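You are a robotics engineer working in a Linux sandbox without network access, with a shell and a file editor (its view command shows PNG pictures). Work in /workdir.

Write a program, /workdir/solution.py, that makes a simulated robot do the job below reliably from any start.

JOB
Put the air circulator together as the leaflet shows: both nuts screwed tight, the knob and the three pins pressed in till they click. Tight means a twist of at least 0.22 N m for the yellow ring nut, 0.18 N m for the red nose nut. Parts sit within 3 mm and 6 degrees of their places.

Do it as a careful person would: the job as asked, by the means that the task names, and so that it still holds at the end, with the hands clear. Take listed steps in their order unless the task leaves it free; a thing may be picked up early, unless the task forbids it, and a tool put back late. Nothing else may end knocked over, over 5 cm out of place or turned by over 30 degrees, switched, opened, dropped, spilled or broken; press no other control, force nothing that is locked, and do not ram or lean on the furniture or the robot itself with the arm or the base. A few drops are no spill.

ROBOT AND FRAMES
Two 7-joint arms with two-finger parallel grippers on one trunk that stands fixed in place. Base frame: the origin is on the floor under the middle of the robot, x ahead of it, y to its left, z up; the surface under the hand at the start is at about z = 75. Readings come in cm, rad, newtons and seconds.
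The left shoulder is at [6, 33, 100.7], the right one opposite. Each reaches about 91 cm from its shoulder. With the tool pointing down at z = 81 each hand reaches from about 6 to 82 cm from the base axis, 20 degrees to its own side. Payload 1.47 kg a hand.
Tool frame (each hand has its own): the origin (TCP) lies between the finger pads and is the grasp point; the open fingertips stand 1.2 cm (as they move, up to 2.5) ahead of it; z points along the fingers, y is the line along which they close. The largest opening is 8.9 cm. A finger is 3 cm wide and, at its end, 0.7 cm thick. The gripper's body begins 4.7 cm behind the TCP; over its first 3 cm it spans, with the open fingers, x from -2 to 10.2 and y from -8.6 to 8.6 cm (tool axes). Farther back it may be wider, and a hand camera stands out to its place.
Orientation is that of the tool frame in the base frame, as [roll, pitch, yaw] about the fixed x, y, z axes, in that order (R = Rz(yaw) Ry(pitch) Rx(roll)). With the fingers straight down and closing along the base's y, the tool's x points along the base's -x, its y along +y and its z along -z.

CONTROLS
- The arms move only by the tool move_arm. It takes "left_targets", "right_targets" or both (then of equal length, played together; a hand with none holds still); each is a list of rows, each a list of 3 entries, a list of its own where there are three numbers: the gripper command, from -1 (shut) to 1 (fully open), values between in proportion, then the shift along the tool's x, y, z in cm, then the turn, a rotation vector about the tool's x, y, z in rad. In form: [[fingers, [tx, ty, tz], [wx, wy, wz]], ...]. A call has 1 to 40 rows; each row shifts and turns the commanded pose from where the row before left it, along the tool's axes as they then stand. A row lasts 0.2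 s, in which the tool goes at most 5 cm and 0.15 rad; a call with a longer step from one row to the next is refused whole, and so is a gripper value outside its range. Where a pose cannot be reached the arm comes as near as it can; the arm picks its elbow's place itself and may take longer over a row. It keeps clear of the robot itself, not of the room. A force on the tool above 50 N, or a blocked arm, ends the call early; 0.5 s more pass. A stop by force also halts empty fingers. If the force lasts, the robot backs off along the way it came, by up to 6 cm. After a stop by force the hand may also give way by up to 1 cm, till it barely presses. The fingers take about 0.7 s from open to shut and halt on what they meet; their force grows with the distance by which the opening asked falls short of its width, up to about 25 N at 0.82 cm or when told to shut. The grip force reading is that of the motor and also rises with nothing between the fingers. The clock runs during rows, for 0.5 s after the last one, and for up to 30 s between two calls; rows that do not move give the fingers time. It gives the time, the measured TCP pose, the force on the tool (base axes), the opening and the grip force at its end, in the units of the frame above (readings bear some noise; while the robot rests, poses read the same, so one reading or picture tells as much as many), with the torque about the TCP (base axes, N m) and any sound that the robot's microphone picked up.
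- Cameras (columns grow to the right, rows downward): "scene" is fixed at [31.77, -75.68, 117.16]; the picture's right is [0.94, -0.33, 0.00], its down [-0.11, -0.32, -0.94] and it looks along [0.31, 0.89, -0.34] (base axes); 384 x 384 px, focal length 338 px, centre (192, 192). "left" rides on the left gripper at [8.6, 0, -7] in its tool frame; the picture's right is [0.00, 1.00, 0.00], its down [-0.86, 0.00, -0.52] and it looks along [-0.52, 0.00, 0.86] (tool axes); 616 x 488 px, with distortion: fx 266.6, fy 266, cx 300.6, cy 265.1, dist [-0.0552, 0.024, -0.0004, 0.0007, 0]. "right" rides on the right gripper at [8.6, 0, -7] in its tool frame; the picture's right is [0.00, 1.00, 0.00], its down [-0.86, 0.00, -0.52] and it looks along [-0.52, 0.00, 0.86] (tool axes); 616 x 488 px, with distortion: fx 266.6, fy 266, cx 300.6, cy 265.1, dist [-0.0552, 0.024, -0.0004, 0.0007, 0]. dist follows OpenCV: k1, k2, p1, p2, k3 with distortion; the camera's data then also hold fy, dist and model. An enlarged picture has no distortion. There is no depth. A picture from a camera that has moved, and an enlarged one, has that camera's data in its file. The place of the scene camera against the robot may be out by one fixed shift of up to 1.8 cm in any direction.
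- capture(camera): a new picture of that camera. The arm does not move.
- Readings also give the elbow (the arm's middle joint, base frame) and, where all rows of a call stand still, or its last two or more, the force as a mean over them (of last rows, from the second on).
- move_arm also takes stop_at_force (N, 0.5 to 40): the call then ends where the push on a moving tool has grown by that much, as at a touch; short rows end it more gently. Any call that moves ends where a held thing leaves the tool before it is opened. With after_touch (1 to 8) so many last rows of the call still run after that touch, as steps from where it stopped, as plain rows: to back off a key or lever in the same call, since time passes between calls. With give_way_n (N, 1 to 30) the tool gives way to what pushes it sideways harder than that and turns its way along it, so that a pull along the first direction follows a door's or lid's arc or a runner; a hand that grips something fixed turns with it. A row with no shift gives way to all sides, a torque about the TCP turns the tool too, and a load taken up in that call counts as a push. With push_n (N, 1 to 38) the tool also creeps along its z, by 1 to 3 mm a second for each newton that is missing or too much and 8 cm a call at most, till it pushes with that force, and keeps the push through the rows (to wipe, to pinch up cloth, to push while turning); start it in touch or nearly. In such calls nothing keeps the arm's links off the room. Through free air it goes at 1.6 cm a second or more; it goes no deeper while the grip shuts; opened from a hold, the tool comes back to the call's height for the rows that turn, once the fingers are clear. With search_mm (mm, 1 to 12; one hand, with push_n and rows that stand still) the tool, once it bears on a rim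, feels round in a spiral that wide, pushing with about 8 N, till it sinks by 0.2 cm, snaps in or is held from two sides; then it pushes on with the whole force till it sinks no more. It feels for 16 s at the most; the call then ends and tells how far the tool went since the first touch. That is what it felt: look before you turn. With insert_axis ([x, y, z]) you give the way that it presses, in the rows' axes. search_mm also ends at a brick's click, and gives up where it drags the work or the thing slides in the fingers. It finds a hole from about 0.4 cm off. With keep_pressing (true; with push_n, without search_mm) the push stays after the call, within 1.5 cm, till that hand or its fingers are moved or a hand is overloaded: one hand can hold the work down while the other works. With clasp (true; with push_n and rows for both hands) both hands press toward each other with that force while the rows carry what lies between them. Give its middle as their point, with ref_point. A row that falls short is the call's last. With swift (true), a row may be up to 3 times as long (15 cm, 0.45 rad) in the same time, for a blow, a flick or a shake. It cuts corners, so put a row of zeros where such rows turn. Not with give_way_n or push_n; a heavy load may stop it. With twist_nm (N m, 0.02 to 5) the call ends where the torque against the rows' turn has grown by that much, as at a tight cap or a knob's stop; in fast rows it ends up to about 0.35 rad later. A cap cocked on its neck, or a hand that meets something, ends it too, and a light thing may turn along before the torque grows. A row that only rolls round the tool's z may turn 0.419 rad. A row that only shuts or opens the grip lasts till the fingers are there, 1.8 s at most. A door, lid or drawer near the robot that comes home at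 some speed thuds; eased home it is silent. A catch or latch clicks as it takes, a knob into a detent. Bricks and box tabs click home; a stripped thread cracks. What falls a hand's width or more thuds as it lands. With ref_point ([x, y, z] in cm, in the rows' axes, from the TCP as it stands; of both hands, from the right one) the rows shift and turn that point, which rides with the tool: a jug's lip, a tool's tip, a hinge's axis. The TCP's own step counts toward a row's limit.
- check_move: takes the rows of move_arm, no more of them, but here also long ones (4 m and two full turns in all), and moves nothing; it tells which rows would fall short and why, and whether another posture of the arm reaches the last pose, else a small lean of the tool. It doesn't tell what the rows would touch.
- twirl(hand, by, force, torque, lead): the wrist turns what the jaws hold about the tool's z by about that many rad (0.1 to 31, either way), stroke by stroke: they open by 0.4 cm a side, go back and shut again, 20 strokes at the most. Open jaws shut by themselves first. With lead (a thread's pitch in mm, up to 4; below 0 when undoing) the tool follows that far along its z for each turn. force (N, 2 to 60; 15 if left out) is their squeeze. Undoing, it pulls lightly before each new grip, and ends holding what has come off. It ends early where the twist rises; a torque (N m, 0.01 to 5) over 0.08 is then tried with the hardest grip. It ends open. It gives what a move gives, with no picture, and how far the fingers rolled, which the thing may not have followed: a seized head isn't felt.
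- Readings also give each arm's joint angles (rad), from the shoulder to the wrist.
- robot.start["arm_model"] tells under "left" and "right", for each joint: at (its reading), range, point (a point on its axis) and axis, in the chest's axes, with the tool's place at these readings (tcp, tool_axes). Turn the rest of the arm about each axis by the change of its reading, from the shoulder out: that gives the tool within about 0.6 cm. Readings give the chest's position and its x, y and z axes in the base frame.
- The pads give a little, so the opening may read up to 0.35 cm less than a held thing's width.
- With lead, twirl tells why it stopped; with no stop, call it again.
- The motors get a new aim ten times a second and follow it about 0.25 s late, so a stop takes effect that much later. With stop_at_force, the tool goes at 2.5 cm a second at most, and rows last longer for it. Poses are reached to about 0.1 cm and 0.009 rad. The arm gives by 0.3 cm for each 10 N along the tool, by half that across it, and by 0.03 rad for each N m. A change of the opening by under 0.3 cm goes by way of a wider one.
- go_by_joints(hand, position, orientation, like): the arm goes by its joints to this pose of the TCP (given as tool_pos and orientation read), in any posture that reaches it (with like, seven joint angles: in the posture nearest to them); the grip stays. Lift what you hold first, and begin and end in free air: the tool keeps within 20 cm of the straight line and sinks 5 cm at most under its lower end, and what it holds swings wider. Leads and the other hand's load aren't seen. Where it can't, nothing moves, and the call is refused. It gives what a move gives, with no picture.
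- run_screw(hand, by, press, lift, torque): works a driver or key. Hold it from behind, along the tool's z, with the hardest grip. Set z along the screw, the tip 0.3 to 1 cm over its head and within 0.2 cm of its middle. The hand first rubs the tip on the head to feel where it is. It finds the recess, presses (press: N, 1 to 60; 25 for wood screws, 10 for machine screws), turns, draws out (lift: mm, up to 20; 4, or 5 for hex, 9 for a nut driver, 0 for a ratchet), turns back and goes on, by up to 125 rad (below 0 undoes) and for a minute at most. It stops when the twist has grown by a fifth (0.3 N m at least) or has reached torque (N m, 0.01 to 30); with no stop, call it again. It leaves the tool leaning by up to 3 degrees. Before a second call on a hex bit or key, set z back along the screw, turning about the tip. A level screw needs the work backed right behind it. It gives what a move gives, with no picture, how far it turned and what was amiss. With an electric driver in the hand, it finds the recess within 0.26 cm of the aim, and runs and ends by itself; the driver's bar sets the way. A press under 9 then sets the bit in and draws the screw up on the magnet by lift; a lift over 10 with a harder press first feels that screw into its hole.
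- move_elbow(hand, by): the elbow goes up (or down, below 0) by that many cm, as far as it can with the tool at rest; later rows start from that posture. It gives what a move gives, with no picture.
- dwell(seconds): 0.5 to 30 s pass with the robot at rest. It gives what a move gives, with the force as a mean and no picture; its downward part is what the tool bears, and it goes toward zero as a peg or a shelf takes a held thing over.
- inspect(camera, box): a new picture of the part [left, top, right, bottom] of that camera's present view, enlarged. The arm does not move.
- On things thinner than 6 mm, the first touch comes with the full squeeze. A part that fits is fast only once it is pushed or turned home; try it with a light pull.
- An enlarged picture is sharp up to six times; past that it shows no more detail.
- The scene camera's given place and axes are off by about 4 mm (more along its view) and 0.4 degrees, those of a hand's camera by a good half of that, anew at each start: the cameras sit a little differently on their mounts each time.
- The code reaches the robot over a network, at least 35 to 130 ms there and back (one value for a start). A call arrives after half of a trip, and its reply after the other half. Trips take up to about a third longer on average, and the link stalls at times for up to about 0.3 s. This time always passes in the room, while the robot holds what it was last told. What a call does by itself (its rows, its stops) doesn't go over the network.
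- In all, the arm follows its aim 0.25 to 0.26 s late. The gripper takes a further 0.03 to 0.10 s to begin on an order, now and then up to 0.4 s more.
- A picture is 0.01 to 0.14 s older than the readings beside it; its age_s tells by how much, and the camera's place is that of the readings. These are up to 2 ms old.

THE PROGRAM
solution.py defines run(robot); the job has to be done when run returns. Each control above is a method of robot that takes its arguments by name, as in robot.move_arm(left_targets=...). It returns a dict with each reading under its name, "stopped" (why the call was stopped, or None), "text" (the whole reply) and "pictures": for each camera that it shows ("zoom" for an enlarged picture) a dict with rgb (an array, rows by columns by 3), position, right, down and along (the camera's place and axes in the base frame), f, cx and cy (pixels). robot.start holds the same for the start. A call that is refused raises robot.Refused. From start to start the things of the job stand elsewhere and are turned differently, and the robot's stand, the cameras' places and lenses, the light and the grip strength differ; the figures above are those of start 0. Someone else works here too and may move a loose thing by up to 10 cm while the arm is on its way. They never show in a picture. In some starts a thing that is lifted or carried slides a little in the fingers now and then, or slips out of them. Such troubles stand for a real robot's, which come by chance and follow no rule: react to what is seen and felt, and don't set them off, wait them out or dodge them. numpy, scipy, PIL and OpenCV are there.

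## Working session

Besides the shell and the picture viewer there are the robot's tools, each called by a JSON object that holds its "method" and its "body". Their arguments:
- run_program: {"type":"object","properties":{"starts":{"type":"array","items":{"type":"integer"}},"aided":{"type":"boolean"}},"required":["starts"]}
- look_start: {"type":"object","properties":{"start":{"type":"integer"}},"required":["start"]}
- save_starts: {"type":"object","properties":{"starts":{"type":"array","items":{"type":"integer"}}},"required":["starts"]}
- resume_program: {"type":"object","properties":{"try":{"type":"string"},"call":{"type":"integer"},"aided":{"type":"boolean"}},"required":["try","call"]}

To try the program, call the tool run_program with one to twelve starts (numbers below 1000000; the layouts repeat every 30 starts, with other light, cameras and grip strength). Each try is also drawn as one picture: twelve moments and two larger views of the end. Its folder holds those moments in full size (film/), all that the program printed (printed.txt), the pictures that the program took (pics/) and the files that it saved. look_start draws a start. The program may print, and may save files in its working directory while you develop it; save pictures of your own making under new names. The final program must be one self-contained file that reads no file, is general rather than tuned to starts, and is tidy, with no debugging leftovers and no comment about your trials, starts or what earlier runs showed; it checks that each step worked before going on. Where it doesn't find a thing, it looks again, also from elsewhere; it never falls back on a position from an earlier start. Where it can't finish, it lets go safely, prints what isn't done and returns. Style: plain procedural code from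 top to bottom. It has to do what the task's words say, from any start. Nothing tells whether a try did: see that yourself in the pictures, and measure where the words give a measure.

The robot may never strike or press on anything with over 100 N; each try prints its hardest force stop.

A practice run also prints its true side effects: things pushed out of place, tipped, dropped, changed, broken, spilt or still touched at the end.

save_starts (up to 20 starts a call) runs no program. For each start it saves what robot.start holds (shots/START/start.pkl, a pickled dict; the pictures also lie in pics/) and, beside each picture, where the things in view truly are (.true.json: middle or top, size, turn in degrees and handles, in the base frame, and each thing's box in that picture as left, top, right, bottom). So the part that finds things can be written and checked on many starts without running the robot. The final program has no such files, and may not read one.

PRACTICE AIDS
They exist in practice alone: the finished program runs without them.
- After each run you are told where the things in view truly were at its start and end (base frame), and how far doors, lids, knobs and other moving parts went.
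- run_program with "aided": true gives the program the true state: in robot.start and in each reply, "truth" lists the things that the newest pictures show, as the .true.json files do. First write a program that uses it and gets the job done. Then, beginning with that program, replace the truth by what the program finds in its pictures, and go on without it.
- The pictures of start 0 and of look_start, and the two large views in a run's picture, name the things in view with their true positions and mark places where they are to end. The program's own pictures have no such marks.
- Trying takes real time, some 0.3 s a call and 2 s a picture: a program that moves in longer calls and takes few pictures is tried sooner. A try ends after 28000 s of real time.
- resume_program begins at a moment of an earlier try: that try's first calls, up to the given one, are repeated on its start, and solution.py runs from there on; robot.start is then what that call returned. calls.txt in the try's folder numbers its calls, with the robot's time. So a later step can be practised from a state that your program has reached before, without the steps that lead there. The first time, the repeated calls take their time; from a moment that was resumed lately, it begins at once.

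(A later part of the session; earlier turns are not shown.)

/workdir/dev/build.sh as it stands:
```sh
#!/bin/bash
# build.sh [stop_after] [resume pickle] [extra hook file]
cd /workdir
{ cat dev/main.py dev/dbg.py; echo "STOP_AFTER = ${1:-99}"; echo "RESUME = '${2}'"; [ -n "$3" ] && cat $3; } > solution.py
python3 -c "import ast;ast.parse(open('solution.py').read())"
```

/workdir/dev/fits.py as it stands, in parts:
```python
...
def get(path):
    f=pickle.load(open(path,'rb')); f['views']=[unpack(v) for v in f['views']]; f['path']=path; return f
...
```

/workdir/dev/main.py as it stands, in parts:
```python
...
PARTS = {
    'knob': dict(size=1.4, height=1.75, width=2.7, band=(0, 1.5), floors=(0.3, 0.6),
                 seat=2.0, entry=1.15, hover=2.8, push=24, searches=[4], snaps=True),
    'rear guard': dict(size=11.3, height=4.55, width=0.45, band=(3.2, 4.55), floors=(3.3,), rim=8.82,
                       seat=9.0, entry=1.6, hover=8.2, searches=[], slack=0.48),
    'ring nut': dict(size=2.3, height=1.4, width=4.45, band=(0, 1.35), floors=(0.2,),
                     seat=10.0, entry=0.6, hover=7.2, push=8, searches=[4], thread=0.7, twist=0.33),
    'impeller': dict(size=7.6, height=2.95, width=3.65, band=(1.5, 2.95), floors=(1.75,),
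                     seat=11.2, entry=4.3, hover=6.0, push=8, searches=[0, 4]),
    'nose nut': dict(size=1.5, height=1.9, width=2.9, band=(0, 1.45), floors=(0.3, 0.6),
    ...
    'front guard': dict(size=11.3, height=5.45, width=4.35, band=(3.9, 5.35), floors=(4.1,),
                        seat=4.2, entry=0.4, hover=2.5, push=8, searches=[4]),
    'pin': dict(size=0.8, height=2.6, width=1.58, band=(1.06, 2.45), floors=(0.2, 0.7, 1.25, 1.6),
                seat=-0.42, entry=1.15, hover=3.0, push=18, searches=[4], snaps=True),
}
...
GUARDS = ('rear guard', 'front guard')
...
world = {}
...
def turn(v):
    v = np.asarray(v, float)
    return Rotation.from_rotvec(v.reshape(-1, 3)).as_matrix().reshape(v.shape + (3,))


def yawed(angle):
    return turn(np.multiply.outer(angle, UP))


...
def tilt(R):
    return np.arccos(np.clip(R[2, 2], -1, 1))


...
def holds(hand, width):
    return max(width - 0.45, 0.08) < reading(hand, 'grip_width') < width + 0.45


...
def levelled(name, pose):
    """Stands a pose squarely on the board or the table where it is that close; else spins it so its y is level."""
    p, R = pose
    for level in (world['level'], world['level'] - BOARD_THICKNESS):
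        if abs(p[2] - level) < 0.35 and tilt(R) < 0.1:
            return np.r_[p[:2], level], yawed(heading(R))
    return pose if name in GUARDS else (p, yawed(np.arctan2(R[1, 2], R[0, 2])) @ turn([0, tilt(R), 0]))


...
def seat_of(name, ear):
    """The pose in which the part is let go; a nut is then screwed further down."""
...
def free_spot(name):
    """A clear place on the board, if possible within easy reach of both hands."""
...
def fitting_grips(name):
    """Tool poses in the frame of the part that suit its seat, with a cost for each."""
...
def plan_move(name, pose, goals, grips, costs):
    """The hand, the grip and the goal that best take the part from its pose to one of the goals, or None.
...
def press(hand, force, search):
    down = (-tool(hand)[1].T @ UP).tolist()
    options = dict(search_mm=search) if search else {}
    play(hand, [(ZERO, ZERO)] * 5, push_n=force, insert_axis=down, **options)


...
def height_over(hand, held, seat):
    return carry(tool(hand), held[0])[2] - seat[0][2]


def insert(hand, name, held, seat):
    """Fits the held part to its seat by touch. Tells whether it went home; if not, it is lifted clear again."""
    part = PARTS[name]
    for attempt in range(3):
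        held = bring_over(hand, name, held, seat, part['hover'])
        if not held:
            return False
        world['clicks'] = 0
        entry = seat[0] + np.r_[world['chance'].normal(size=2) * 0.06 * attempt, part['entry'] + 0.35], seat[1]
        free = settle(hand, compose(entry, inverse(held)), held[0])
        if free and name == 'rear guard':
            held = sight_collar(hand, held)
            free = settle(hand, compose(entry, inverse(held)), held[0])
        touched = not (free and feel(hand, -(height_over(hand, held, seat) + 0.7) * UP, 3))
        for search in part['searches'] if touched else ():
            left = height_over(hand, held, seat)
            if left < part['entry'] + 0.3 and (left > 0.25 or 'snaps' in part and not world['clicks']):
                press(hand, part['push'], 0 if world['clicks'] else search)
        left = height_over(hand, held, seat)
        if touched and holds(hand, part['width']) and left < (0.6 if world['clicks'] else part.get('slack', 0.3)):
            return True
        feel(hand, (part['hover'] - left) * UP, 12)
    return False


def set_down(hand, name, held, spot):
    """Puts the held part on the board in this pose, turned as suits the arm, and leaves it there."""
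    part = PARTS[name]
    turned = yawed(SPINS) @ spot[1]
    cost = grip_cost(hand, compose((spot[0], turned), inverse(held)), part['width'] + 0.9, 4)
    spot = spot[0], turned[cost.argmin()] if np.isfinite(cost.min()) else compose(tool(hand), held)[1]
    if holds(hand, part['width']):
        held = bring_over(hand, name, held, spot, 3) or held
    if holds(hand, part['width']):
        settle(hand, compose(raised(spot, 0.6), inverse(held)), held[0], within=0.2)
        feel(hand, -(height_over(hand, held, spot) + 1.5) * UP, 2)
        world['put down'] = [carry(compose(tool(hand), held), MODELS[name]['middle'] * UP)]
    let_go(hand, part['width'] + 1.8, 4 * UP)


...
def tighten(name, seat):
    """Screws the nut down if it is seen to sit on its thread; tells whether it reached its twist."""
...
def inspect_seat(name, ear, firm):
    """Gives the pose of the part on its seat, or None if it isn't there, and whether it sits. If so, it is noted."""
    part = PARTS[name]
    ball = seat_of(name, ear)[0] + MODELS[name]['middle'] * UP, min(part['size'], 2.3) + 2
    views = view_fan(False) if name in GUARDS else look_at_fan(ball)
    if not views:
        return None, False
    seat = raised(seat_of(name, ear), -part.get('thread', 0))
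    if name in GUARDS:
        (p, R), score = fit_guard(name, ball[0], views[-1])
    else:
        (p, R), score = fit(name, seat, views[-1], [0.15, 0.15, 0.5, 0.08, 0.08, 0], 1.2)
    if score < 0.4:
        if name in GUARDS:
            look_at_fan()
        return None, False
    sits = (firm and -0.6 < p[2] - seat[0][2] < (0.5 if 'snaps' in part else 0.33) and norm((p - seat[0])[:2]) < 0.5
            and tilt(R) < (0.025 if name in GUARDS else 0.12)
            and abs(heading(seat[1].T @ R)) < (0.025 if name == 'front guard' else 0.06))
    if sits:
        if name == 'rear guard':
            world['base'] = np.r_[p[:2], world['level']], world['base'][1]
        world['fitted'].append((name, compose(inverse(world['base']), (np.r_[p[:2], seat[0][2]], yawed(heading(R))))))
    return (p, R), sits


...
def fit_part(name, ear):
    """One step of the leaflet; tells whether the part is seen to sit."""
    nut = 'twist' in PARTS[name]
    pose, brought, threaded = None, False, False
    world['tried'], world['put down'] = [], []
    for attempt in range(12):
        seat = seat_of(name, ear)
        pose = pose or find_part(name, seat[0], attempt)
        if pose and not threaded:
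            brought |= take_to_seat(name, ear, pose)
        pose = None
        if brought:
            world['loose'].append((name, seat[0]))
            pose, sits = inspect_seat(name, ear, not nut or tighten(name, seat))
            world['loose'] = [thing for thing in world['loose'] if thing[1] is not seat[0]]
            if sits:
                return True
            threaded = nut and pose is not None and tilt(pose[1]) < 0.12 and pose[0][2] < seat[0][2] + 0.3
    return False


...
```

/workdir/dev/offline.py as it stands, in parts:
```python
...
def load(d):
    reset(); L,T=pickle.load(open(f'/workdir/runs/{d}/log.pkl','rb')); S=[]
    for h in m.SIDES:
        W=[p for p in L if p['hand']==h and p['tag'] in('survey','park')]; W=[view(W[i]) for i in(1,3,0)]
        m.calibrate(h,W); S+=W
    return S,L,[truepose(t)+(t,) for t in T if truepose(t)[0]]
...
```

```bash
cd /workdir && for s in 15 17 19 5; do echo "-- $s"; dev/sm 026_start$s | grep -v -E "mouth|sear=" | cut -c1-170; done; echo "-- 10"; dev/sm 026_start10 | grep -v -E "mouth|sear=" | head -8 | cut -c1-170
```

```text
-- 15
 96 189.6 move_ l 19 [56.09 25.92 94.] F [0.9 -1.4 -0.5] w 0.01 STOP11: the held thing left the tool
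 96 189.6 < insert False
 96 189.6 > set_down left ring nut [-0.03 0. 2.54] [52.25 -5.5 75.9]
 98 193.9 < set_down None
 100 196.7 fit#21 tighten ring nut score 0.12 [67.03 5.97 86.06] tilt 1.1 yaw 0.5 | err [16.31 -30.94 10.46] 25
 100 196.7 < tighten False
 106 209.4 fit#23 inspect_seat ring nut score 0.18 [67.05 5.96 85.36] tilt 3.4 yaw 0.5 | err [16.37 -30.98 9.76] 25
 106 209.4 < inspect_seat (None, False)
 114 228.1 fit#24 measure_part ring nut score 0.70 [50.92 36.69 76.82] tilt 23.6 yaw 2.8 | err [0. -0.04 1.22] 25
 114 228.1 fit#25 measure_part ring nut score 0.75 [50.97 36.64 76.92] tilt 24.4 yaw 119.8 | err [0.04 -0.09 1.32] 25
 114 228.1 fit#26 measure_part ring nut score 0.76 [50.97 36.63 76.93] tilt 24.5 yaw 119.9 | err [0.04 -0.1 1.33] 25
 114 228.1 plan ring nut L+22 grip [0.11 -0.11 2.95] roll 1.7>-0.4 stretch 30>52 lean 18>22 goal tilt 0
 116 247.7 fit#29 pick_up ring nut score 0.84 [50.83 36.8 76.87] tilt 24.5 yaw 142.7 | err [-0.1 0.07 1.27] 25
 144 454.6 ===== ring ok L+22 x2
 221 752.1 plan front guard R+22 grip [0.13 0.08 6.87] roll 0.3>-0.0 stretch 53>58
 249 821.7 fit#55 measure_part pin score 0.82 [49.27 3.86 76.19] tilt 0.7 yaw 0.0 | err [-0.11 -0.13 0.29] 0
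 267 864.1 fit#61 inspect_seat pin score 0.86 [61.95 14.63 88.93] tilt 2.0 yaw -0.0 | err [-0.08 -0.1 0.33] 0
 275 885.7 plan pin L+22 grip [0.08 -0.05 4.5] roll 0.4>0.4 stretch 56>62
-- 17
 193 683.2 plan front guard R+30 grip [-0.21 -0.12 6.91] roll 0.7>-0.1 stretch 53>58
 195 692.5 fit#43 pick_up front guard score 0.12 [72.84 -13.67 75.9] tilt 0.0 yaw 25.2 | err [4.62 -0.37 -0.] 0
 195 692.5 < pick_up None
 204 712.0 plan front guard L+22 grip [0.08 -0.13 6.87] roll 0.0>-0.7 stretch 59>53
 227 754.5 ===== front ok L+22 x2
 234 768.4 fit#50 measure_part pin score 0.83 [46.63 11.79 76.27] tilt 0.7 yaw 0.0 | err [0.14 0.18 0.37] 0
 236 773.3 fit#53 pick_up pin score 0.79 [46.62 11.59 76.26] tilt 0.7 yaw -48.8 | err [0.13 -0.02 0.36] 0
 267 826.2 plan pin L+22 grip [0.07 -0.07 4.5] roll -0.0>0.3 stretch 39>60
-- 19
 127 406.6 fit#28 pick_up impeller score 0.10 [50.57 20.09 75.9] tilt 0.0 yaw -0.0 | err [3.32 4.38 -0.] 0
 127 406.6 < pick_up None
 157 458.5 ===== impel ok L+0 x2
 214 727.9 plan front guard R+15 grip [0.23 0. 6.78] roll 0.5>-0.5 stretch 56>56
 244 793.1 fit#50 measure_part pin score 0.87 [48.46 -21.53 76.19] tilt 0.2 yaw 0.0 | err [0.06 0.17 0.29] 0
 278 863.9 plan pin L+22 grip [0.08 -0.05 4.5] roll 0.5>0.5 stretch 55>60
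-- 5
 98 202.3 plan ring nut L+15 grip [0.42 0.24 2.87] roll 0.3>-0.2 stretch 41>56
 132 427.5 plan impeller L+15 grip [0.22 0. 4.5] roll 0.0>0.1 stretch 37>56
 159 483.0 plan nose nut L+15 grip [0.39 -0.23 3.1] roll 0.1>0.1 stretch 58>57
 208 726.8 plan front guard R+30 grip [-0.06 0.23 6.91] roll -0.6>0.2 stretch 55>60
 274 874.0 plan pin L+30 grip [-0.16 0.27 4.54] roll -0.1>0.3 stretch 59>59
-- 10
 66 124.1 fit#13 measure_in_hand rear guard score 0.48 [61.26 -0.62 93.04] tilt 1.0 yaw -119.7 | err [-0.05 -0.04 0.04] 1
 98 184.8 move_ l 20 [47.61 38.23 85.11] F [0.8 -0.5 2.7] w 0.0 STOP3: the held thing left the tool
 98 184.8 < insert False
 98 184.8 > set_down left ring nut [0.06 0. 2.55] [48. -10.75 75.9]
 100 189.3 < set_down None
 105 200.1 fit#21 tighten ring nut score 0.10 [61.67 -0.58 85.88] tilt 0.6 yaw 0.1 | err [14.47 -38.88 9.98] 0
 105 200.1 < tighten False
 111 212.9 fit#23 inspect_seat ring nut score 0.16 [61.65 -0.42 85.34] tilt 2.0 yaw 0.5 | err [14.44 -38.7 9.44] 0
```

```bash
cd /workdir && for r in runs/02[0-26]*; do echo -n "$(basename $r):$(grep -c 'heard: snap' $r/log.txt) "; done; echo; ls runs/026_start9/*.pkl; cat > /tmp/st.py <<'E'
import re,glob,collections,numpy as np
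G=collections.defaultdict(list)
for f in glob.glob('/workdir/runs/02[0-26]*/log.txt'):
    if '026_start10' in f: continue
    for l in open(f):
        m=re.search(r'fit#\d+ (\w+) ([a-z ]+) score ([0-9.]+).*err \[([^]]*)\]',l)
        if m and m[1] in('inspect_seat','tighten','pick_up','measure_in_hand','track_fan'):
            e=np.array(m[4].split(),float); G[m[1],m[2],bool(np.linalg.norm(e[:2])<.8)].append((float(m[3]),e[2]))
for k in sorted(G):
    a=np.array(G[k]); s=np.sort(a[:,0])
    print(k,len(a),s[:4] if k[2] else s[-4:], 'z %+.2f±%.2f [%.2f %.2f]'%(a[:,1].mean(),a[:,1].std(),a[:,1].min(),a[:,1].max()) if k[2] else '')
E
python3 /tmp/st.py
```

```text
020_start0:4 020_start13:4 020_start16:1 020_start7:4 021_start1:4 021_start12:4 021_start16:4 021_start6:4 022_start11:4 022_start14:0 022_start18:4 022_start2:4 022_start3:4 022_start4:4 022_start8:4 022_start9:1 026_start10:1 026_start14:0 026_start15:4 026_start17:4 026_start19:4 026_start5:4 026_start9:4 
runs/026_start9/world_118.pkl
runs/026_start9/world_142.pkl
runs/026_start9/world_18.pkl
runs/026_start9/world_239.pkl
runs/026_start9/world_266.pkl
runs/026_start9/world_299.pkl
runs/026_start9/world_329.pkl
runs/026_start9/world_49.pkl
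runs/026_start9/world_77.pkl
('inspect_seat', 'front guard', True) 18 [0.67 0.69 0.7  0.7 ] z -0.02±0.03 [-0.07 0.02]
('inspect_seat', 'impeller', True) 19 [0.41 0.57 0.59 0.62] z -0.03±0.09 [-0.25 0.07]
('inspect_seat', 'knob', False) 7 [0.06 0.07 0.07 0.07] 
('inspect_seat', 'knob', True) 20 [0.57 0.58 0.69 0.69] z +0.08±0.09 [-0.10 0.24]
('inspect_seat', 'nose nut', False) 2 [0.13 0.18] 
('inspect_seat', 'nose nut', True) 18 [0.5  0.58 0.6  0.63] z +0.00±0.05 [-0.13 0.08]
('inspect_seat', 'pin', False) 4 [0.23 0.33 0.35 0.36] 
('inspect_seat', 'pin', True) 54 [0.49 0.66 0.67 0.7 ] z +0.14±0.11 [-0.09 0.36]
('inspect_seat', 'rear guard', False) 12 [0.11 0.11 0.12 0.12] 
('inspect_seat', 'rear guard', True) 19 [0.53 0.77 0.78 0.78] z -0.02±0.04 [-0.10 0.04]
('inspect_seat', 'ring nut', False) 1 [0.18] 
('inspect_seat', 'ring nut', True) 21 [0.55 0.62 0.63 0.63] z -0.04±0.15 [-0.43 0.12]
('measure_in_hand', 'front guard', True) 18 [0.59 0.59 0.59 0.62] z +0.06±0.06 [-0.06 0.15]
('measure_in_hand', 'impeller', True) 19 [0.5  0.53 0.54 0.55] z -0.02±0.07 [-0.14 0.14]
('measure_in_hand', 'knob', False) 2 [0.13 0.31] 
('measure_in_hand', 'knob', True) 24 [0.52 0.54 0.55 0.56] z +0.05±0.11 [-0.07 0.38]
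('measure_in_hand', 'nose nut', True) 19 [0.66 0.67 0.72 0.74] z -0.00±0.18 [-0.16 0.71]
('measure_in_hand', 'pin', True) 56 [0.74 0.74 0.75 0.75] z +0.02±0.22 [-0.35 0.90]
('measure_in_hand', 'rear guard', False) 1 [0.18] 
('measure_in_hand', 'rear guard', True) 50 [0.48 0.49 0.5  0.5 ] z +0.09±0.15 [-0.12 0.73]
('measure_in_hand', 'ring nut', True) 19 [0.63 0.65 0.66 0.7 ] z +0.01±0.06 [-0.10 0.11]
('pick_up', 'front guard', False) 1 [0.12] 
('pick_up', 'front guard', True) 18 [0.67 0.73 0.75 0.76] z -0.02±0.04 [-0.12 0.03]
('pick_up', 'impeller', False) 2 [0.02 0.1 ] 
('pick_up', 'impeller', True) 19 [0.62 0.64 0.67 0.68] z -0.01±0.04 [-0.13 0.03]
('pick_up', 'knob', True) 23 [0.4  0.41 0.64 0.66] z +0.00±0.04 [-0.09 0.04]
('pick_up', 'nose nut', True) 27 [0.64 0.65 0.66 0.67] z +0.08±0.35 [-0.13 1.78]
('pick_up', 'pin', True) 58 [0.57 0.59 0.61 0.62] z +0.10±0.30 [-0.14 1.13]
('pick_up', 'rear guard', False) 2 [0.09 0.14] 
('pick_up', 'rear guard', True) 26 [0.5  0.53 0.54 0.67] z -0.04±0.09 [-0.29 0.03]
('pick_up', 'ring nut', True) 20 [0.75 0.75 0.75 0.76] z +0.08±0.28 [-0.11 1.27]
('tighten', 'nose nut', False) 2 [0.01 0.05] 
('tighten', 'nose nut', True) 18 [0.69 0.7  0.7  0.72] z +0.02±0.04 [-0.08 0.09]
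('tighten', 'ring nut', False) 1 [0.12] 
('tighten', 'ring nut', True) 21 [0.67 0.68 0.73 0.73] z +0.10±0.07 [-0.04 0.22]
('track_fan', 'base', True) 65 [0.4  0.41 0.42 0.48] z -0.03±0.10 [-0.30 0.56]
('track_fan', 'front guard', True) 61 [0.45 0.54 0.56 0.57] z -0.03±0.03 [-0.09 0.01]
('track_fan', 'rear guard', True) 64 [0.42 0.42 0.52 0.54] z -0.02±0.04 [-0.11 0.03]
('track_fan', 'shaft', True) 12 [0.05 0.07 0.08 0.31] z -0.10±0.05 [-0.15 -0.01]
```

```bash
cd /workdir && python3 - <<'E'
s=open('dev/main.py').read()
def rep(a,b,n=1):
    global s
    assert s.count(a)==n,(a,s.count(a))
    s=s.replace(a,b)
rep("""        world['clicks'] = 0
        entry""","""        heard = world['clicks']
        entry""")
rep("""            left = height_over(hand, held, seat)
            if left < part['entry'] + 0.3 and (left > 0.25 or 'snaps' in part and not world['clicks']):
                press(hand, part['push'], 0 if world['clicks'] else search)
        left = height_over(hand, held, seat)
        if touched and holds(hand, part['width']) and left < (0.6 if world['clicks'] else part.get('slack', 0.3)):
            return True
""","""            left, clicked = height_over(hand, held, seat), world['clicks'] > heard
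            if left < part['entry'] + 0.3 and (left > 0.25 or 'snaps' in part and not clicked):
                press(hand, part['push'], 0 if clicked else search)
        left, caught = height_over(hand, held, seat), world['clicks'] > heard or 'snaps' not in part
        if touched and caught and holds(hand, part['width']) and left < part['slack']:
            return True
""")
rep("push=24, searches=[4], snaps=True","push=24, searches=[4], slack=0.6, snaps=True")
rep("push=18, searches=[4], snaps=True","push=18, searches=[4], slack=0.6, snaps=True")
rep("push=8, searches=[4], thread=0.7","push=8, searches=[4], slack=0.3, thread=0.7",2)
rep("push=8, searches=[0, 4])","push=8, searches=[0, 4], slack=0.3)")
rep("push=8, searches=[4]),","push=8, searches=[4], slack=0.3),")
rep("""    if score < 0.4:
        if name in GUARDS:""","""    if score < (0.35 if firm else 0.5):
        if name in GUARDS:""")
rep("""    nut = 'twist' in PARTS[name]
    pose, brought, threaded = None, False, False
    world['tried'], world['put down'] = [], []
""","""    nut = 'twist' in PARTS[name]
    pose, brought, threaded = None, False, False
    world['tried'], world['put down'], world['clicks'] = [], [], 0
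""")
rep("""            pose, sits = inspect_seat(name, ear, not nut or tighten(name, seat))
""","""            firm = tighten(name, seat) if nut else world['clicks'] > 0 or 'snaps' not in PARTS[name]
            pose, sits = inspect_seat(name, ear, firm)
""")
rep("if abs(p[2] - level) < 0.35 and tilt(R) < 0.1:","if abs(p[2] - level) < 0.45 and tilt(R) < 0.1:")
open('dev/main.py','w').write(s)
E
cat > /tmp/t4.py <<'E'
import sys; sys.path.insert(0,'/workdir/dev')
from fits import *
w=pickle.load(open('/workdir/runs/%s'%sys.argv[1],'rb')); world.update(w); world['loose']=[]; world['tried']=[]
ear=3-len(world['to do'])
seat=m.seat_of('pin',ear); print(seat[0], m.free_spot('pin')[0])
for xy in (m.free_spot('pin')[0][:2],(46,-20),(55,25),(65,-25)):
  for tl in (90,93):
    o=''
    for az in range(0,360,30):
        R=m.yawed(np.radians(az))@m.turn([0,np.radians(tl),0]); world['tried']=[]
        pose=np.r_[xy,76.72]-1.85*R[:,2],R
        r=m.plan_move('pin',pose,[seat],*m.fitting_grips('pin'))
        o+=' %4s'%('-' if not r else r[0][0].upper()+'%+.0f'%np.degrees(np.arctan2(r[1][1][2,0],-r[1][1][2,2])))
    print(xy,tl,o)
E
python3 /tmp/t4.py 026_start9/world_329.pkl;python3 /tmp/t4.py 026_start9/world_299.pkl; python3 /tmp/t4.py 026_start9/world_266.pkl
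```

```text
[56.67  7.04 88.68] [46.25 -2.25 75.9 ]
[46.25 -2.25] 90  L-45    -    - L-45 L-45 R+46 L-45 L+46 L-45 L-45 R-45 R-45
[46.25 -2.25] 93  L-45    -    - L-45 L-45 L-45 L-45 L-45 L-45 L-45 R-45 R-45
(46, -20) 90     -    -    -    -    -    - L-45    -    -    -    -    -
(46, -20) 93     -    -    -    -    -    - L-45    -    -    -    -    -
(55, 25) 90     -    -    -    -    - L-25    -    -    -    -    -    -
(55, 25) 93     -    -    -    -    - L-35    -    -    -    -    -    -
(65, -25) 90     -    -    - L-45 L-45 L-45 L-45 R-45 R+46 R+46 R+46    -
(65, -25) 93     -    -    - L-45 L-45 L-45 L-45 R-45 R-45 R-45 R-45    -
[71.73 15.76 88.68] [46.25 -2.25 75.9 ]
[46.25 -2.25] 90     -    -    -    -    -    -    -    -    -    -    -    -
[46.25 -2.25] 93     -    -    -    -    -    -    -    -    -    -    -    -
(46, -20) 90     -    -    -    -    -    -    -    -    -    -    -    -
(46, -20) 93     -    -    -    -    -    -    -    -    -    -    -    -
(55, 25) 90     -    -    -    -    -    -    -    -    -    -    -    -
(55, 25) 93     -    -    -    -    -    -    -    -    -    -    -    -
(65, -25) 90     -    -    -    -    -    -    -    -    -    -    -    -
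(65, -25) 93     -    -    -    -    -    -    -    -    -    -    -    -
[56.59 24.48 88.68] [46.25 -2.25 75.9 ]
[46.25 -2.25] 90  L+55    -    - L-45 L-45 L-45 L+46 L+46 L-45 L-45 L+55 L+55
[46.25 -2.25] 93  L+55    -    - L-45 L-45 L-45 L-45 L-45 L-45 L-45 L+55 L+55
(46, -20) 90     -    -    -    -    -    - L+46    -    -    -    -    -
(46, -20) 93     -    -    -    -    -    - L-45    -    -    -    -    -
(55, 25) 90     -    -    -    -    - L-25    -    -    -    -    -    -
(55, 25) 93     -    -    -    -    -    -    -    -    -    -    -    -
(65, -25) 90     -    -    - L-45 L-45 L-45 L-45    -    -    -    -    -
(65, -25) 93     -    -    - L-45 L-45 L-45 L-45    -    -    -    -    -
```

```bash
cd /workdir && python3 - <<'E'
s=open('dev/main.py').read()
def rep(a,b,n=1):
    global s
    assert s.count(a)==n,(a,s.count(a))
    s=s.replace(a,b)
rep('''    """Puts the held part on the board in this pose, turned as suits the arm, and leaves it there."""''',
'''    """Leaves the held part on the board in this pose, turned as suits the arm; if it lies, best top to the robot."""''')
rep("""part['width'] + 0.9, 4)
    spot = spot[0], turned""","""part['width'] + 0.9, 4) + turned[:, 0, 2]
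    spot = spot[0], turned""")
open('dev/main.py','w').write(s)
E
awk 'length>120{print FILENAME": "FNR": "length}' dev/main.py; python3 -m pyflakes dev/main.py 2>&1 | head; dev/build.sh
```

```text
python3.13: No module named pyflakes
```

{"method": "run_program", "body": {"starts": [10,14,30,31,32,33,34,36], "aided": true}}

```text
start 10: the program ran to its end; ended at 2677 s after 1026 calls; force stops 0; side effects: none; picture: runs/027_start10/film.png
truly, at the start (base frame, cm): air circulator base middle [59.2, -0.5, 83.6], turned -90.0 degrees; white rear guard middle [68.0, 32.7, 78.2], turned 84.0 degrees; blue impeller middle [46.9, 19.1, 77.4], turned -171.0 degrees; black front guard middle [63.5, -38.0, 78.6], turned -164.0 degrees; grey speed knob middle [45.2, -37.6, 76.8], turned 12.0 degrees; yellow ring nut middle [47.1, 38.4, 76.6], turned -175.0 degrees; red nose nut middle [40.4, -38.2, 76.9], turned -105.0 degrees; orange push pin middle [43.6, -16.8, 77.2], turned 85.0 degrees; orange push pin middle [44.8, -28.6, 77.2], turned -23.0 degrees; orange push pin middle [40.3, -12.8, 77.2], turned 76.0 degrees; green work board middle [58.6, -0.5, 76.0], turned -90.0 degrees
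truly, at the end (base frame, cm): air circulator base middle [59.2, -0.5, 83.6], turned -90.0 degrees; white rear guard middle [61.1, 0.4, 87.2], turned 30.0 degrees; blue impeller middle [61.6, -0.8, 88.6], turned -173.0 degrees; black front guard middle [62.6, -0.5, 91.8], turned -90.0 degrees; grey speed knob middle [49.4, -0.6, 78.8], turned 58.0 degrees; yellow ring nut middle [61.6, -0.5, 85.9], turned -154.0 degrees; red nose nut middle [61.6, -0.5, 91.1], turned -71.0 degrees; orange push pin middle [71.7, -0.6, 90.0], turned 69.0 degrees; orange push pin middle [46.2, 11.7, 77.2], turned -23.0 degrees; orange push pin middle [56.6, 8.3, 90.0], turned 75.0 degrees; base tier left snap bead middle [43.0, 66.9, 96.7], slid to 0.0 (shut 0.0, open 0.4); base tier left door middle [55.7, 46.9, 87.1], turned to 0.0 degrees (shut 0.0, open 150.0); base tier left side panel middle [42.9, 66.9, 87.2], turned to 90.0 degrees (shut 0.0, open 90.0); base tier front snap bead middle [66.6, 47.2, 96.7], slid to 0.0 (shut 0.0, open 0.4); base tier door frame middle [66.6, 47.0, 84.6], turned to 90.0 degrees (shut 0.0, open 90.0)
truly, parts that move: base tier left door turns from 0 (shut) to 150 (open) degrees: 0 at the start, 0 to 0 on the way, 0 at the end; base tier left side panel turns from 0 (shut) to 90 (open) degrees: 90 at the start, 90 to 90 on the way, 90 at the end; base tier door frame turns from 0 (shut) to 90 (open) degrees: 90 at the start, 90 to 90 on the way, 90 at the end; base tier right door turns from 0 (shut) to 150 (open) degrees: 0 at the start, 0 to 0 on the way, 0 at the end; base tier front snap bead slides from 0 (shut) to 4 (open) mm: 0 at the start, 0 to 0 on the way, 0 at the end; base tier left snap bead slides from 0 (shut) to 4 (open) mm: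 0 at the start, 0 to 0 on the way, 0 at the end
===== impel ok R+0 x2
===== pin ok R+15 x2
===== pin FAILED R+0 x12
Not fitted: pin

start 14: the program ran to its end; ended at 2333 s after 877 calls; force stops 0; side effects: none; picture: runs/027_start14/film.png
truly, at the start (base frame, cm): air circulator base middle [63.6, 11.0, 83.6], turned -90.0 degrees; white rear guard middle [71.4, 41.0, 78.2], turned -90.0 degrees; blue impeller middle [54.8, 29.9, 77.4], turned -90.0 degrees; black front guard middle [71.7, -19.0, 78.6], turned -90.0 degrees; grey speed knob middle [51.5, -34.8, 75.9], turned -171.0 degrees; yellow ring nut middle [50.6, 41.9, 76.6], turned 140.0 degrees; red nose nut middle [57.1, -11.7, 76.9], turned 23.0 degrees; orange push pin middle [54.5, -29.7, 77.2], turned 143.0 degrees; orange push pin middle [47.6, 7.1, 77.2], turned 13.0 degrees; orange push pin middle [62.4, -2.6, 77.2], turned -79.0 degrees; green work board middle [63.0, 11.0, 76.0], turned -90.0 degrees
truly, at the end (base frame, cm): air circulator base middle [63.7, 10.9, 83.6], turned -90.0 degrees; white rear guard middle [67.1, 10.9, 87.2], turned -91.0 degrees; blue impeller middle [66.4, 10.9, 88.6], turned -105.0 degrees; black front guard middle [67.1, 10.9, 91.8], turned -91.0 degrees; grey speed knob middle [53.9, 10.9, 78.8], turned -33.0 degrees; yellow ring nut middle [66.1, 10.9, 85.9], turned 166.0 degrees; red nose nut middle [66.1, 10.9, 91.1], turned 55.0 degrees; orange push pin middle [50.8, -6.9, 77.2], turned 94.0 degrees; orange push pin middle [61.2, 19.8, 90.0], turned -106.0 degrees; orange push pin middle [76.2, 10.8, 90.0], turned -111.0 degrees; base tier left door middle [59.6, 58.8, 87.1], turned to 0.0 degrees (shut 0.0,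 open 150.0); base tier front snap bead middle [70.5, 59.2, 96.7], slid to 0.0 (shut 0.0, open 0.4); base tier left side panel middle [46.9, 78.8, 87.2], turned to 90.0 degrees (shut 0.0, open 90.0)
truly, parts that move: base tier left door turns from 0 (shut) to 150 (open) degrees: 0 at the start, 0 to 0 on the way, 0 at the end; base tier front snap bead slides from 0 (shut) to 4 (open) mm: 0 at the start, 0 to 0 on the way, 0 at the end; base tier left side panel turns from 0 (shut) to 90 (open) degrees: 90 at the start, 90 to 90 on the way, 90 at the end; base tier door frame turns from 0 (shut) to 90 (open) degrees: 90 at the start, 90 to 90 on the way, 90 at the end; base tier right door turns from 0 (shut) to 150 (open) degrees: 0 at the start, 0 to 0 on the way, 0 at the end
===== pin FAILED L+0 x12
Not fitted: pin

start 30: the program ran to its end; ended at 988 s after 322 calls; force stops 0; side effects: none; picture: runs/027_start30/film.png
truly, at the start (base frame, cm): air circulator base middle [64.6, 11.0, 83.6], turned -90.0 degrees; white rear guard middle [72.3, 34.2, 78.2], turned -88.0 degrees; blue impeller middle [50.9, 34.2, 77.4], turned -71.0 degrees; black front guard middle [72.5, -19.0, 78.6], turned -90.0 degrees; grey speed knob middle [58.2, -13.4, 76.8], turned -72.0 degrees; yellow ring nut middle [47.8, 49.5, 76.6], turned -73.0 degrees; red nose nut middle [50.1, -18.0, 76.9], turned -70.0 degrees; orange push pin middle [48.8, -4.8, 77.2], turned 164.0 degrees; orange push pin middle [59.2, -30.7, 77.2], turned -127.0 degrees; orange push pin middle [57.5, -21.7, 77.2], turned -142.0 degrees; green work board middle [64.0, 11.0, 76.0], turned -90.0 degrees
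truly, at the end (base frame, cm): air circulator base middle [64.6, 11.0, 83.6], turned -90.0 degrees; white rear guard middle [68.1, 11.0, 87.2], turned -90.0 degrees; blue impeller middle [67.3, 11.0, 88.6], turned -82.0 degrees; black front guard middle [68.1, 10.9, 91.8], turned -90.0 degrees; grey speed knob middle [54.8, 10.9, 78.8], turned -27.0 degrees; yellow ring nut middle [67.0, 11.0, 85.9], turned -47.0 degrees; red nose nut middle [67.0, 11.0, 91.1], turned -98.0 degrees; orange push pin middle [62.0, 19.7, 90.0], turned 149.0 degrees; orange push pin middle [62.0, 2.2, 90.0], turned -36.0 degrees; orange push pin middle [77.2, 11.0, 90.0], turned -125.0 degrees; base tier left door middle [58.6, 58.7, 87.1], turned to 0.0 degrees (shut 0.0, open 150.0); base tier front snap bead middle [69.5, 58.9, 96.7], slid to 0.0 (shut 0.0, open 0.4); base tier left side panel middle [46.0, 78.8, 87.2], turned to 90.0 degrees (shut 0.0, open 90.0); base tier door frame middle [69.5, 58.7, 84.6], turned to 90.0 degrees (shut 0.0, open 90.0)
truly, parts that move: base tier left door turns from 0 (shut) to 150 (open) degrees: 0 at the start, 0 to 0 on the way, 0 at the end; base tier front snap bead slides from 0 (shut) to 4 (open) mm: 0 at the start, 0 to 0 on the way, 0 at the end; base tier left side panel turns from 0 (shut) to 90 (open) degrees: 90 at the start, 90 to 90 on the way, 90 at the end; base tier door frame turns from 0 (shut) to 90 (open) degrees: 90 at the start, 90 to 90 on the way, 90 at the end; base tier right door turns from 0 (shut) to 150 (open) degrees: 0 at the start, 0 to 0 on the way, 0 at the end
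The air circulator is assembled.

start 31: the program ran to its end; ended at 1143 s after 416 calls; force stops 0; side effects: none; picture: runs/027_start31/film.png
truly, at the start (base frame, cm): air circulator base middle [64.6, 6.0, 83.6], turned -90.0 degrees; white rear guard middle [72.5, 36.0, 78.2], turned -90.0 degrees; blue impeller middle [55.8, 25.0, 77.4], turned -90.0 degrees; black front guard middle [69.2, -23.2, 78.6], turned -86.0 degrees; grey speed knob middle [49.6, -35.7, 76.8], turned 95.0 degrees; yellow ring nut middle [45.4, 39.2, 76.6], turned -124.0 degrees; red nose nut middle [61.6, -39.3, 76.4], turned 169.0 degrees; orange push pin middle [63.0, -7.9, 77.2], turned -137.0 degrees; orange push pin middle [50.0, -5.0, 77.2], turned 79.0 degrees; orange push pin middle [49.0, -9.3, 77.2], turned -54.0 degrees; green work board middle [64.0, 6.0, 76.0], turned -90.0 degrees
truly, at the end (base frame, cm): air circulator base middle [64.6, 6.0, 83.6], turned -90.0 degrees; white rear guard middle [68.0, 6.0, 87.2], turned -90.0 degrees; blue impeller middle [67.2, 5.7, 88.6], turned -143.0 degrees; black front guard middle [68.1, 6.0, 91.8], turned -90.0 degrees; grey speed knob middle [54.8, 6.0, 78.8], turned 110.0 degrees; yellow ring nut middle [67.0, 6.0, 85.9], turned -163.0 degrees; red nose nut middle [67.0, 6.0, 91.1], turned -79.0 degrees; orange push pin middle [61.9, -2.7, 90.0], turned -91.0 degrees; orange push pin middle [62.0, 14.7, 90.0], turned 94.0 degrees; orange push pin middle [77.1, 5.9, 90.0], turned -13.0 degrees; base tier left door middle [59.4, 53.1, 87.1], turned to 0.0 degrees (shut 0.0, open 150.0); base tier left snap bead middle [47.1, 73.3, 96.7], slid to 0.0 (shut 0.0, open 0.4); base tier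 front snap bead middle [70.3, 53.3, 96.7], slid to 0.0 (shut 0.0, open 0.4); base tier left side panel middle [47.0, 73.3, 87.2], turned to 90.0 degrees (shut 0.0, open 90.0); base tier door frame middle [70.3, 53.1, 84.6], turned to 90.0 degrees (shut 0.0, open 90.0)
truly, parts that move: base tier left door turns from 0 (shut) to 150 (open) degrees: 0 at the start, 0 to 0 on the way, 0 at the end; base tier front snap bead slides from 0 (shut) to 4 (open) mm: 0 at the start, 0 to 0 on the way, 0 at the end; base tier left side panel turns from 0 (shut) to 90 (open) degrees: 90 at the start, 90 to 90 on the way, 90 at the end; base tier door frame turns from 0 (shut) to 90 (open) degrees: 90 at the start, 90 to 90 on the way, 90 at the end; base tier right door turns from 0 (shut) to 150 (open) degrees: 0 at the start, 0 to 0 on the way, 0 at the end; base tier left snap bead slides from 0 (shut) to 4 (open) mm: 0 at the start, 0 to 0 on the way, 0 at the end
===== impel ok L+0 x2
===== front ok R+22 x3
The air circulator is assembled.

start 32: the program ran to its end; ended at 1008 s after 315 calls; force stops 0; side effects: none; picture: runs/027_start32/film.png
truly, at the start (base frame, cm): air circulator base middle [69.6, 11.0, 83.6], turned -90.0 degrees; white rear guard middle [77.5, 41.0, 78.2], turned -90.0 degrees; blue impeller middle [60.8, 30.0, 77.4], turned -90.0 degrees; black front guard middle [76.6, -22.3, 78.6], turned 85.0 degrees; grey speed knob middle [52.3, -4.2, 76.8], turned -34.0 degrees; yellow ring nut middle [59.9, 43.2, 76.6], turned 6.0 degrees; red nose nut middle [62.6, -4.5, 76.9], turned 103.0 degrees; orange push pin middle [51.8, 1.3, 77.2], turned 11.0 degrees; orange push pin middle [51.4, 11.1, 77.2], turned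 -116.0 degrees; orange push pin middle [60.1, -30.9, 77.2], turned 37.0 degrees; green work board middle [69.0, 11.0, 76.0], turned -90.0 degrees
truly, at the end (base frame, cm): air circulator base middle [67.8, 10.8, 83.6], turned -90.0 degrees; white rear guard middle [71.2, 10.8, 87.2], turned -90.0 degrees; blue impeller middle [70.4, 10.7, 88.6], turned -105.0 degrees; black front guard middle [69.7, 9.9, 91.8], turned 150.0 degrees; grey speed knob middle [58.0, 10.8, 78.8], turned -20.0 degrees; yellow ring nut middle [70.2, 10.8, 85.9], turned -85.0 degrees; red nose nut middle [70.2, 10.8, 91.1], turned 67.0 degrees; orange push pin middle [65.2, 19.5, 90.0], turned -132.0 degrees; orange push pin middle [65.1, 2.0, 90.0], turned 8.0 degrees; base tier left door middle [64.2, 58.0, 87.1], turned to 0.0 degrees (shut 0.0, open 150.0); base tier front snap bead middle [75.1, 58.2, 96.7], slid to 0.0 (shut 0.0, open 0.4); base tier left side panel middle [51.9, 78.3, 87.2], turned to 90.0 degrees (shut 0.0, open 90.0)
truly, parts that move: base tier left door turns from 0 (shut) to 150 (open) degrees: 0 at the start, 0 to 0 on the way, 0 at the end; base tier front snap bead slides from 0 (shut) to 4 (open) mm: 0 at the start, 0 to 0 on the way, 0 at the end; base tier left side panel turns from 0 (shut) to 90 (open) degrees: 90 at the start, 90 to 90 on the way, 90 at the end; base tier door frame turns from 0 (shut) to 90 (open) degrees: 90 at the start, 90 to 90 on the way, 90 at the end; base tier right door turns from 0 (shut) to 150 (open) degrees: 0 at the start, 0 to 0 on the way, 0 at the end
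The air circulator is assembled.

start 33: the program ran to its end; ended at 1523 s after 503 calls; force stops 0; side effects: none; picture: runs/027_start33/film.png
truly, at the start (base frame, cm): air circulator base middle [64.6, 1.0, 83.6], turned -90.0 degrees; white rear guard middle [72.5, 31.0, 78.2], turned -90.0 degrees; blue impeller middle [55.8, 20.0, 77.4], turned -90.0 degrees; black front guard middle [78.2, -36.1, 78.6], turned -107.0 degrees; grey speed knob middle [47.4, -1.9, 76.8], turned 144.0 degrees; yellow ring nut middle [50.4, 40.2, 76.6], turned 165.0 degrees; red nose nut middle [50.2, -21.4, 76.9], turned -122.0 degrees; orange push pin middle [61.2, -15.1, 77.2], turned 15.0 degrees; orange push pin middle [61.6, -41.2, 77.2], turned -156.0 degrees; orange push pin middle [51.3, -34.7, 77.2], turned -128.0 degrees; green work board middle [64.0, 1.0, 76.0], turned -90.0 degrees
truly, at the end (base frame, cm): air circulator base middle [63.2, 1.3, 83.6], turned -90.0 degrees; white rear guard middle [66.6, 1.3, 87.2], turned -90.0 degrees; blue impeller middle [65.7, 1.1, 88.6], turned -143.0 degrees; black front guard middle [66.7, 1.3, 91.8], turned -90.0 degrees; grey speed knob middle [53.4, 1.3, 78.8], turned 126.0 degrees; yellow ring nut middle [65.6, 1.3, 85.9], turned 177.0 degrees; red nose nut middle [65.6, 1.3, 91.1], turned -110.0 degrees; orange push pin middle [60.6, 10.0, 90.0], turned -60.0 degrees; orange push pin middle [60.6, -7.5, 90.0], turned -1.0 degrees; base tier left snap bead middle [47.6, 68.1, 96.7], slid to 0.0 (shut 0.0, open 0.4); base tier left door middle [60.3, 48.2, 87.1], turned to 0.0 degrees (shut 0.0, open 150.0); base tier left side panel middle [47.4, 68.1, 87.2], turned to 90.0 degrees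 (shut 0.0, open 90.0); base tier front snap bead middle [71.2, 48.6, 96.7], slid to 0.0 (shut 0.0, open 0.4); base tier door frame middle [71.2, 48.4, 84.6], turned to 90.0 degrees (shut 0.0, open 90.0)
truly, parts that move: base tier left door turns from 0 (shut) to 150 (open) degrees: 0 at the start, 0 to 0 on the way, 0 at the end; base tier left side panel turns from 0 (shut) to 90 (open) degrees: 90 at the start, 90 to 90 on the way, 90 at the end; base tier door frame turns from 0 (shut) to 90 (open) degrees: 90 at the start, 90 to 90 on the way, 90 at the end; base tier right door turns from 0 (shut) to 150 (open) degrees: 0 at the start, 0 to 0 on the way, 0 at the end; base tier front snap bead slides from 0 (shut) to 4 (open) mm: 0 at the start, 0 to 0 on the way, 0 at the end; base tier left snap bead slides from 0 (shut) to 4 (open) mm: 0 at the start, 0 to 0 on the way, 0 at the end
===== knob ok L+0 x2
===== impel ok L+0 x2
===== front ok R+22 x3
===== pin ok L+46 x7
The air circulator is assembled.

start 34: the program ran to its end; ended at 1019 s after 319 calls; force stops 0; side effects: none; picture: runs/027_start34/film.png
truly, at the start (base frame, cm): air circulator base middle [69.6, 11.0, 83.6], turned -90.0 degrees; white rear guard middle [77.5, 41.0, 78.2], turned -90.0 degrees; blue impeller middle [60.8, 30.0, 77.4], turned -90.0 degrees; black front guard middle [80.2, -27.1, 78.6], turned 150.0 degrees; grey speed knob middle [54.0, -18.1, 76.8], turned 45.0 degrees; yellow ring nut middle [58.1, 50.7, 76.6], turned -78.0 degrees; red nose nut middle [50.8, -2.6, 76.9], turned 84.0 degrees; orange push pin middle [62.2, -34.0, 76.3], turned 66.0 degrees; orange push pin middle [62.6, -20.8, 77.2], turned -25.0 degrees; orange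 push pin middle [51.3, -8.4, 77.2], turned -110.0 degrees; green work board middle [69.0, 11.0, 76.0], turned -90.0 degrees
truly, at the end (base frame, cm): air circulator base middle [67.6, 11.1, 83.6], turned -89.0 degrees; white rear guard middle [71.0, 11.1, 87.2], turned -89.0 degrees; blue impeller middle [70.3, 11.0, 88.6], turned -109.0 degrees; black front guard middle [69.4, 10.3, 91.8], turned 151.0 degrees; grey speed knob middle [57.8, 11.0, 78.8], turned 91.0 degrees; yellow ring nut middle [70.0, 11.1, 85.9], turned -43.0 degrees; red nose nut middle [70.0, 11.1, 91.1], turned 104.0 degrees; orange push pin middle [65.0, 2.3, 90.0], turned 111.0 degrees; orange push pin middle [64.8, 19.8, 90.0], turned -124.0 degrees; base tier left door middle [63.6, 58.7, 87.1], turned to 0.0 degrees (shut 0.0, open 150.0); base tier front snap bead middle [74.5, 58.9, 96.7], slid to 0.0 (shut 0.0, open 0.4); base tier left side panel middle [51.0, 78.8, 87.2], turned to 90.0 degrees (shut 0.0, open 90.0)
truly, parts that move: base tier left door turns from 0 (shut) to 150 (open) degrees: 0 at the start, 0 to 0 on the way, 0 at the end; base tier left side panel turns from 0 (shut) to 90 (open) degrees: 90 at the start, 90 to 90 on the way, 90 at the end; base tier door frame turns from 0 (shut) to 90 (open) degrees: 90 at the start, 90 to 90 on the way, 90 at the end; base tier front snap bead slides from 0 (shut) to 4 (open) mm: 0 at the start, 0 to 0 on the way, 0 at the end; base tier right door turns from 0 (shut) to 150 (open) degrees: 0 at the start, 0 to 0 on the way, 0 at the end
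The air circulator is assembled.

start 36: the program ran to its end; ended at 1070 s after 341 calls; force stops 0; side effects: none; picture: runs/027_start36/film.png
truly, at the start (base frame, cm): air circulator base middle [64.6, 1.0, 83.6], turned -90.0 degrees; white rear guard middle [72.5, 31.0, 78.2], turned -90.0 degrees; blue impeller middle [52.0, 20.1, 77.4], turned 89.0 degrees; black front guard middle [78.6, -36.9, 78.6], turned -117.0 degrees; grey speed knob middle [48.7, 7.0, 76.8], turned 16.0 degrees; yellow ring nut middle [54.6, 33.4, 76.6], turned -177.0 degrees; red nose nut middle [47.1, -10.6, 76.9], turned -106.0 degrees; orange push pin middle [58.9, -43.5, 76.3], turned -141.0 degrees; orange push pin middle [49.4, -17.7, 77.2], turned -43.0 degrees; orange push pin middle [52.0, -41.7, 77.2], turned 171.0 degrees; green work board middle [64.0, 1.0, 76.0], turned -90.0 degrees; base tier left door middle [58.6, 48.7, 87.1], turned to 0.0 degrees (shut 0.0, open 150.0); base tier front snap bead middle [69.5, 48.9, 96.7], slid to 0.0 (shut 0.0, open 0.4)
truly, at the end (base frame, cm): air circulator base middle [63.0, 1.2, 83.6], turned -90.0 degrees; white rear guard middle [66.4, 1.2, 87.2], turned -90.0 degrees; blue impeller middle [65.1, 1.2, 88.6], turned 81.0 degrees; black front guard middle [66.4, 1.3, 91.8], turned -90.0 degrees; grey speed knob middle [53.2, 1.2, 78.8], turned 18.0 degrees; yellow ring nut middle [65.4, 1.3, 85.9], turned 101.0 degrees; red nose nut middle [65.4, 1.3, 91.1], turned -143.0 degrees; orange push pin middle [60.3, -7.5, 90.0], turned -162.0 degrees; orange push pin middle [60.3, 10.0, 90.0], turned -44.0 degrees; base tier left snap bead middle [46.2, 68.8, 96.7], slid to 0.0 (shut 0.0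, open 0.4); base tier left door middle [58.6, 48.7, 87.1], turned to 0.0 degrees (shut 0.0, open 150.0); base tier left side panel middle [46.0, 68.8, 87.2], turned to 90.0 degrees (shut 0.0, open 90.0); base tier front snap bead middle [69.5, 48.9, 96.7], slid to 0.0 (shut 0.0, open 0.4); base tier door frame middle [69.5, 48.7, 84.6], turned to 90.0 degrees (shut 0.0, open 90.0)
truly, parts that move: base tier left door turns from 0 (shut) to 150 (open) degrees: 0 at the start, 0 to 0 on the way, 0 at the end; base tier front snap bead slides from 0 (shut) to 4 (open) mm: 0 at the start, 0 to 0 on the way, 0 at the end; base tier left side panel turns from 0 (shut) to 90 (open) degrees: 90 at the start, 90 to 90 on the way, 90 at the end; base tier door frame turns from 0 (shut) to 90 (open) degrees: 90 at the start, 90 to 90 on the way, 90 at the end; base tier right door turns from 0 (shut) to 150 (open) degrees: 0 at the start, 0 to 0 on the way, 0 at the end; base tier left snap bead slides from 0 (shut) to 4 (open) mm: 0 at the start, 0 to 0 on the way, 0 at the end
===== nose  ok L+0 x2
The air circulator is assembled.
```

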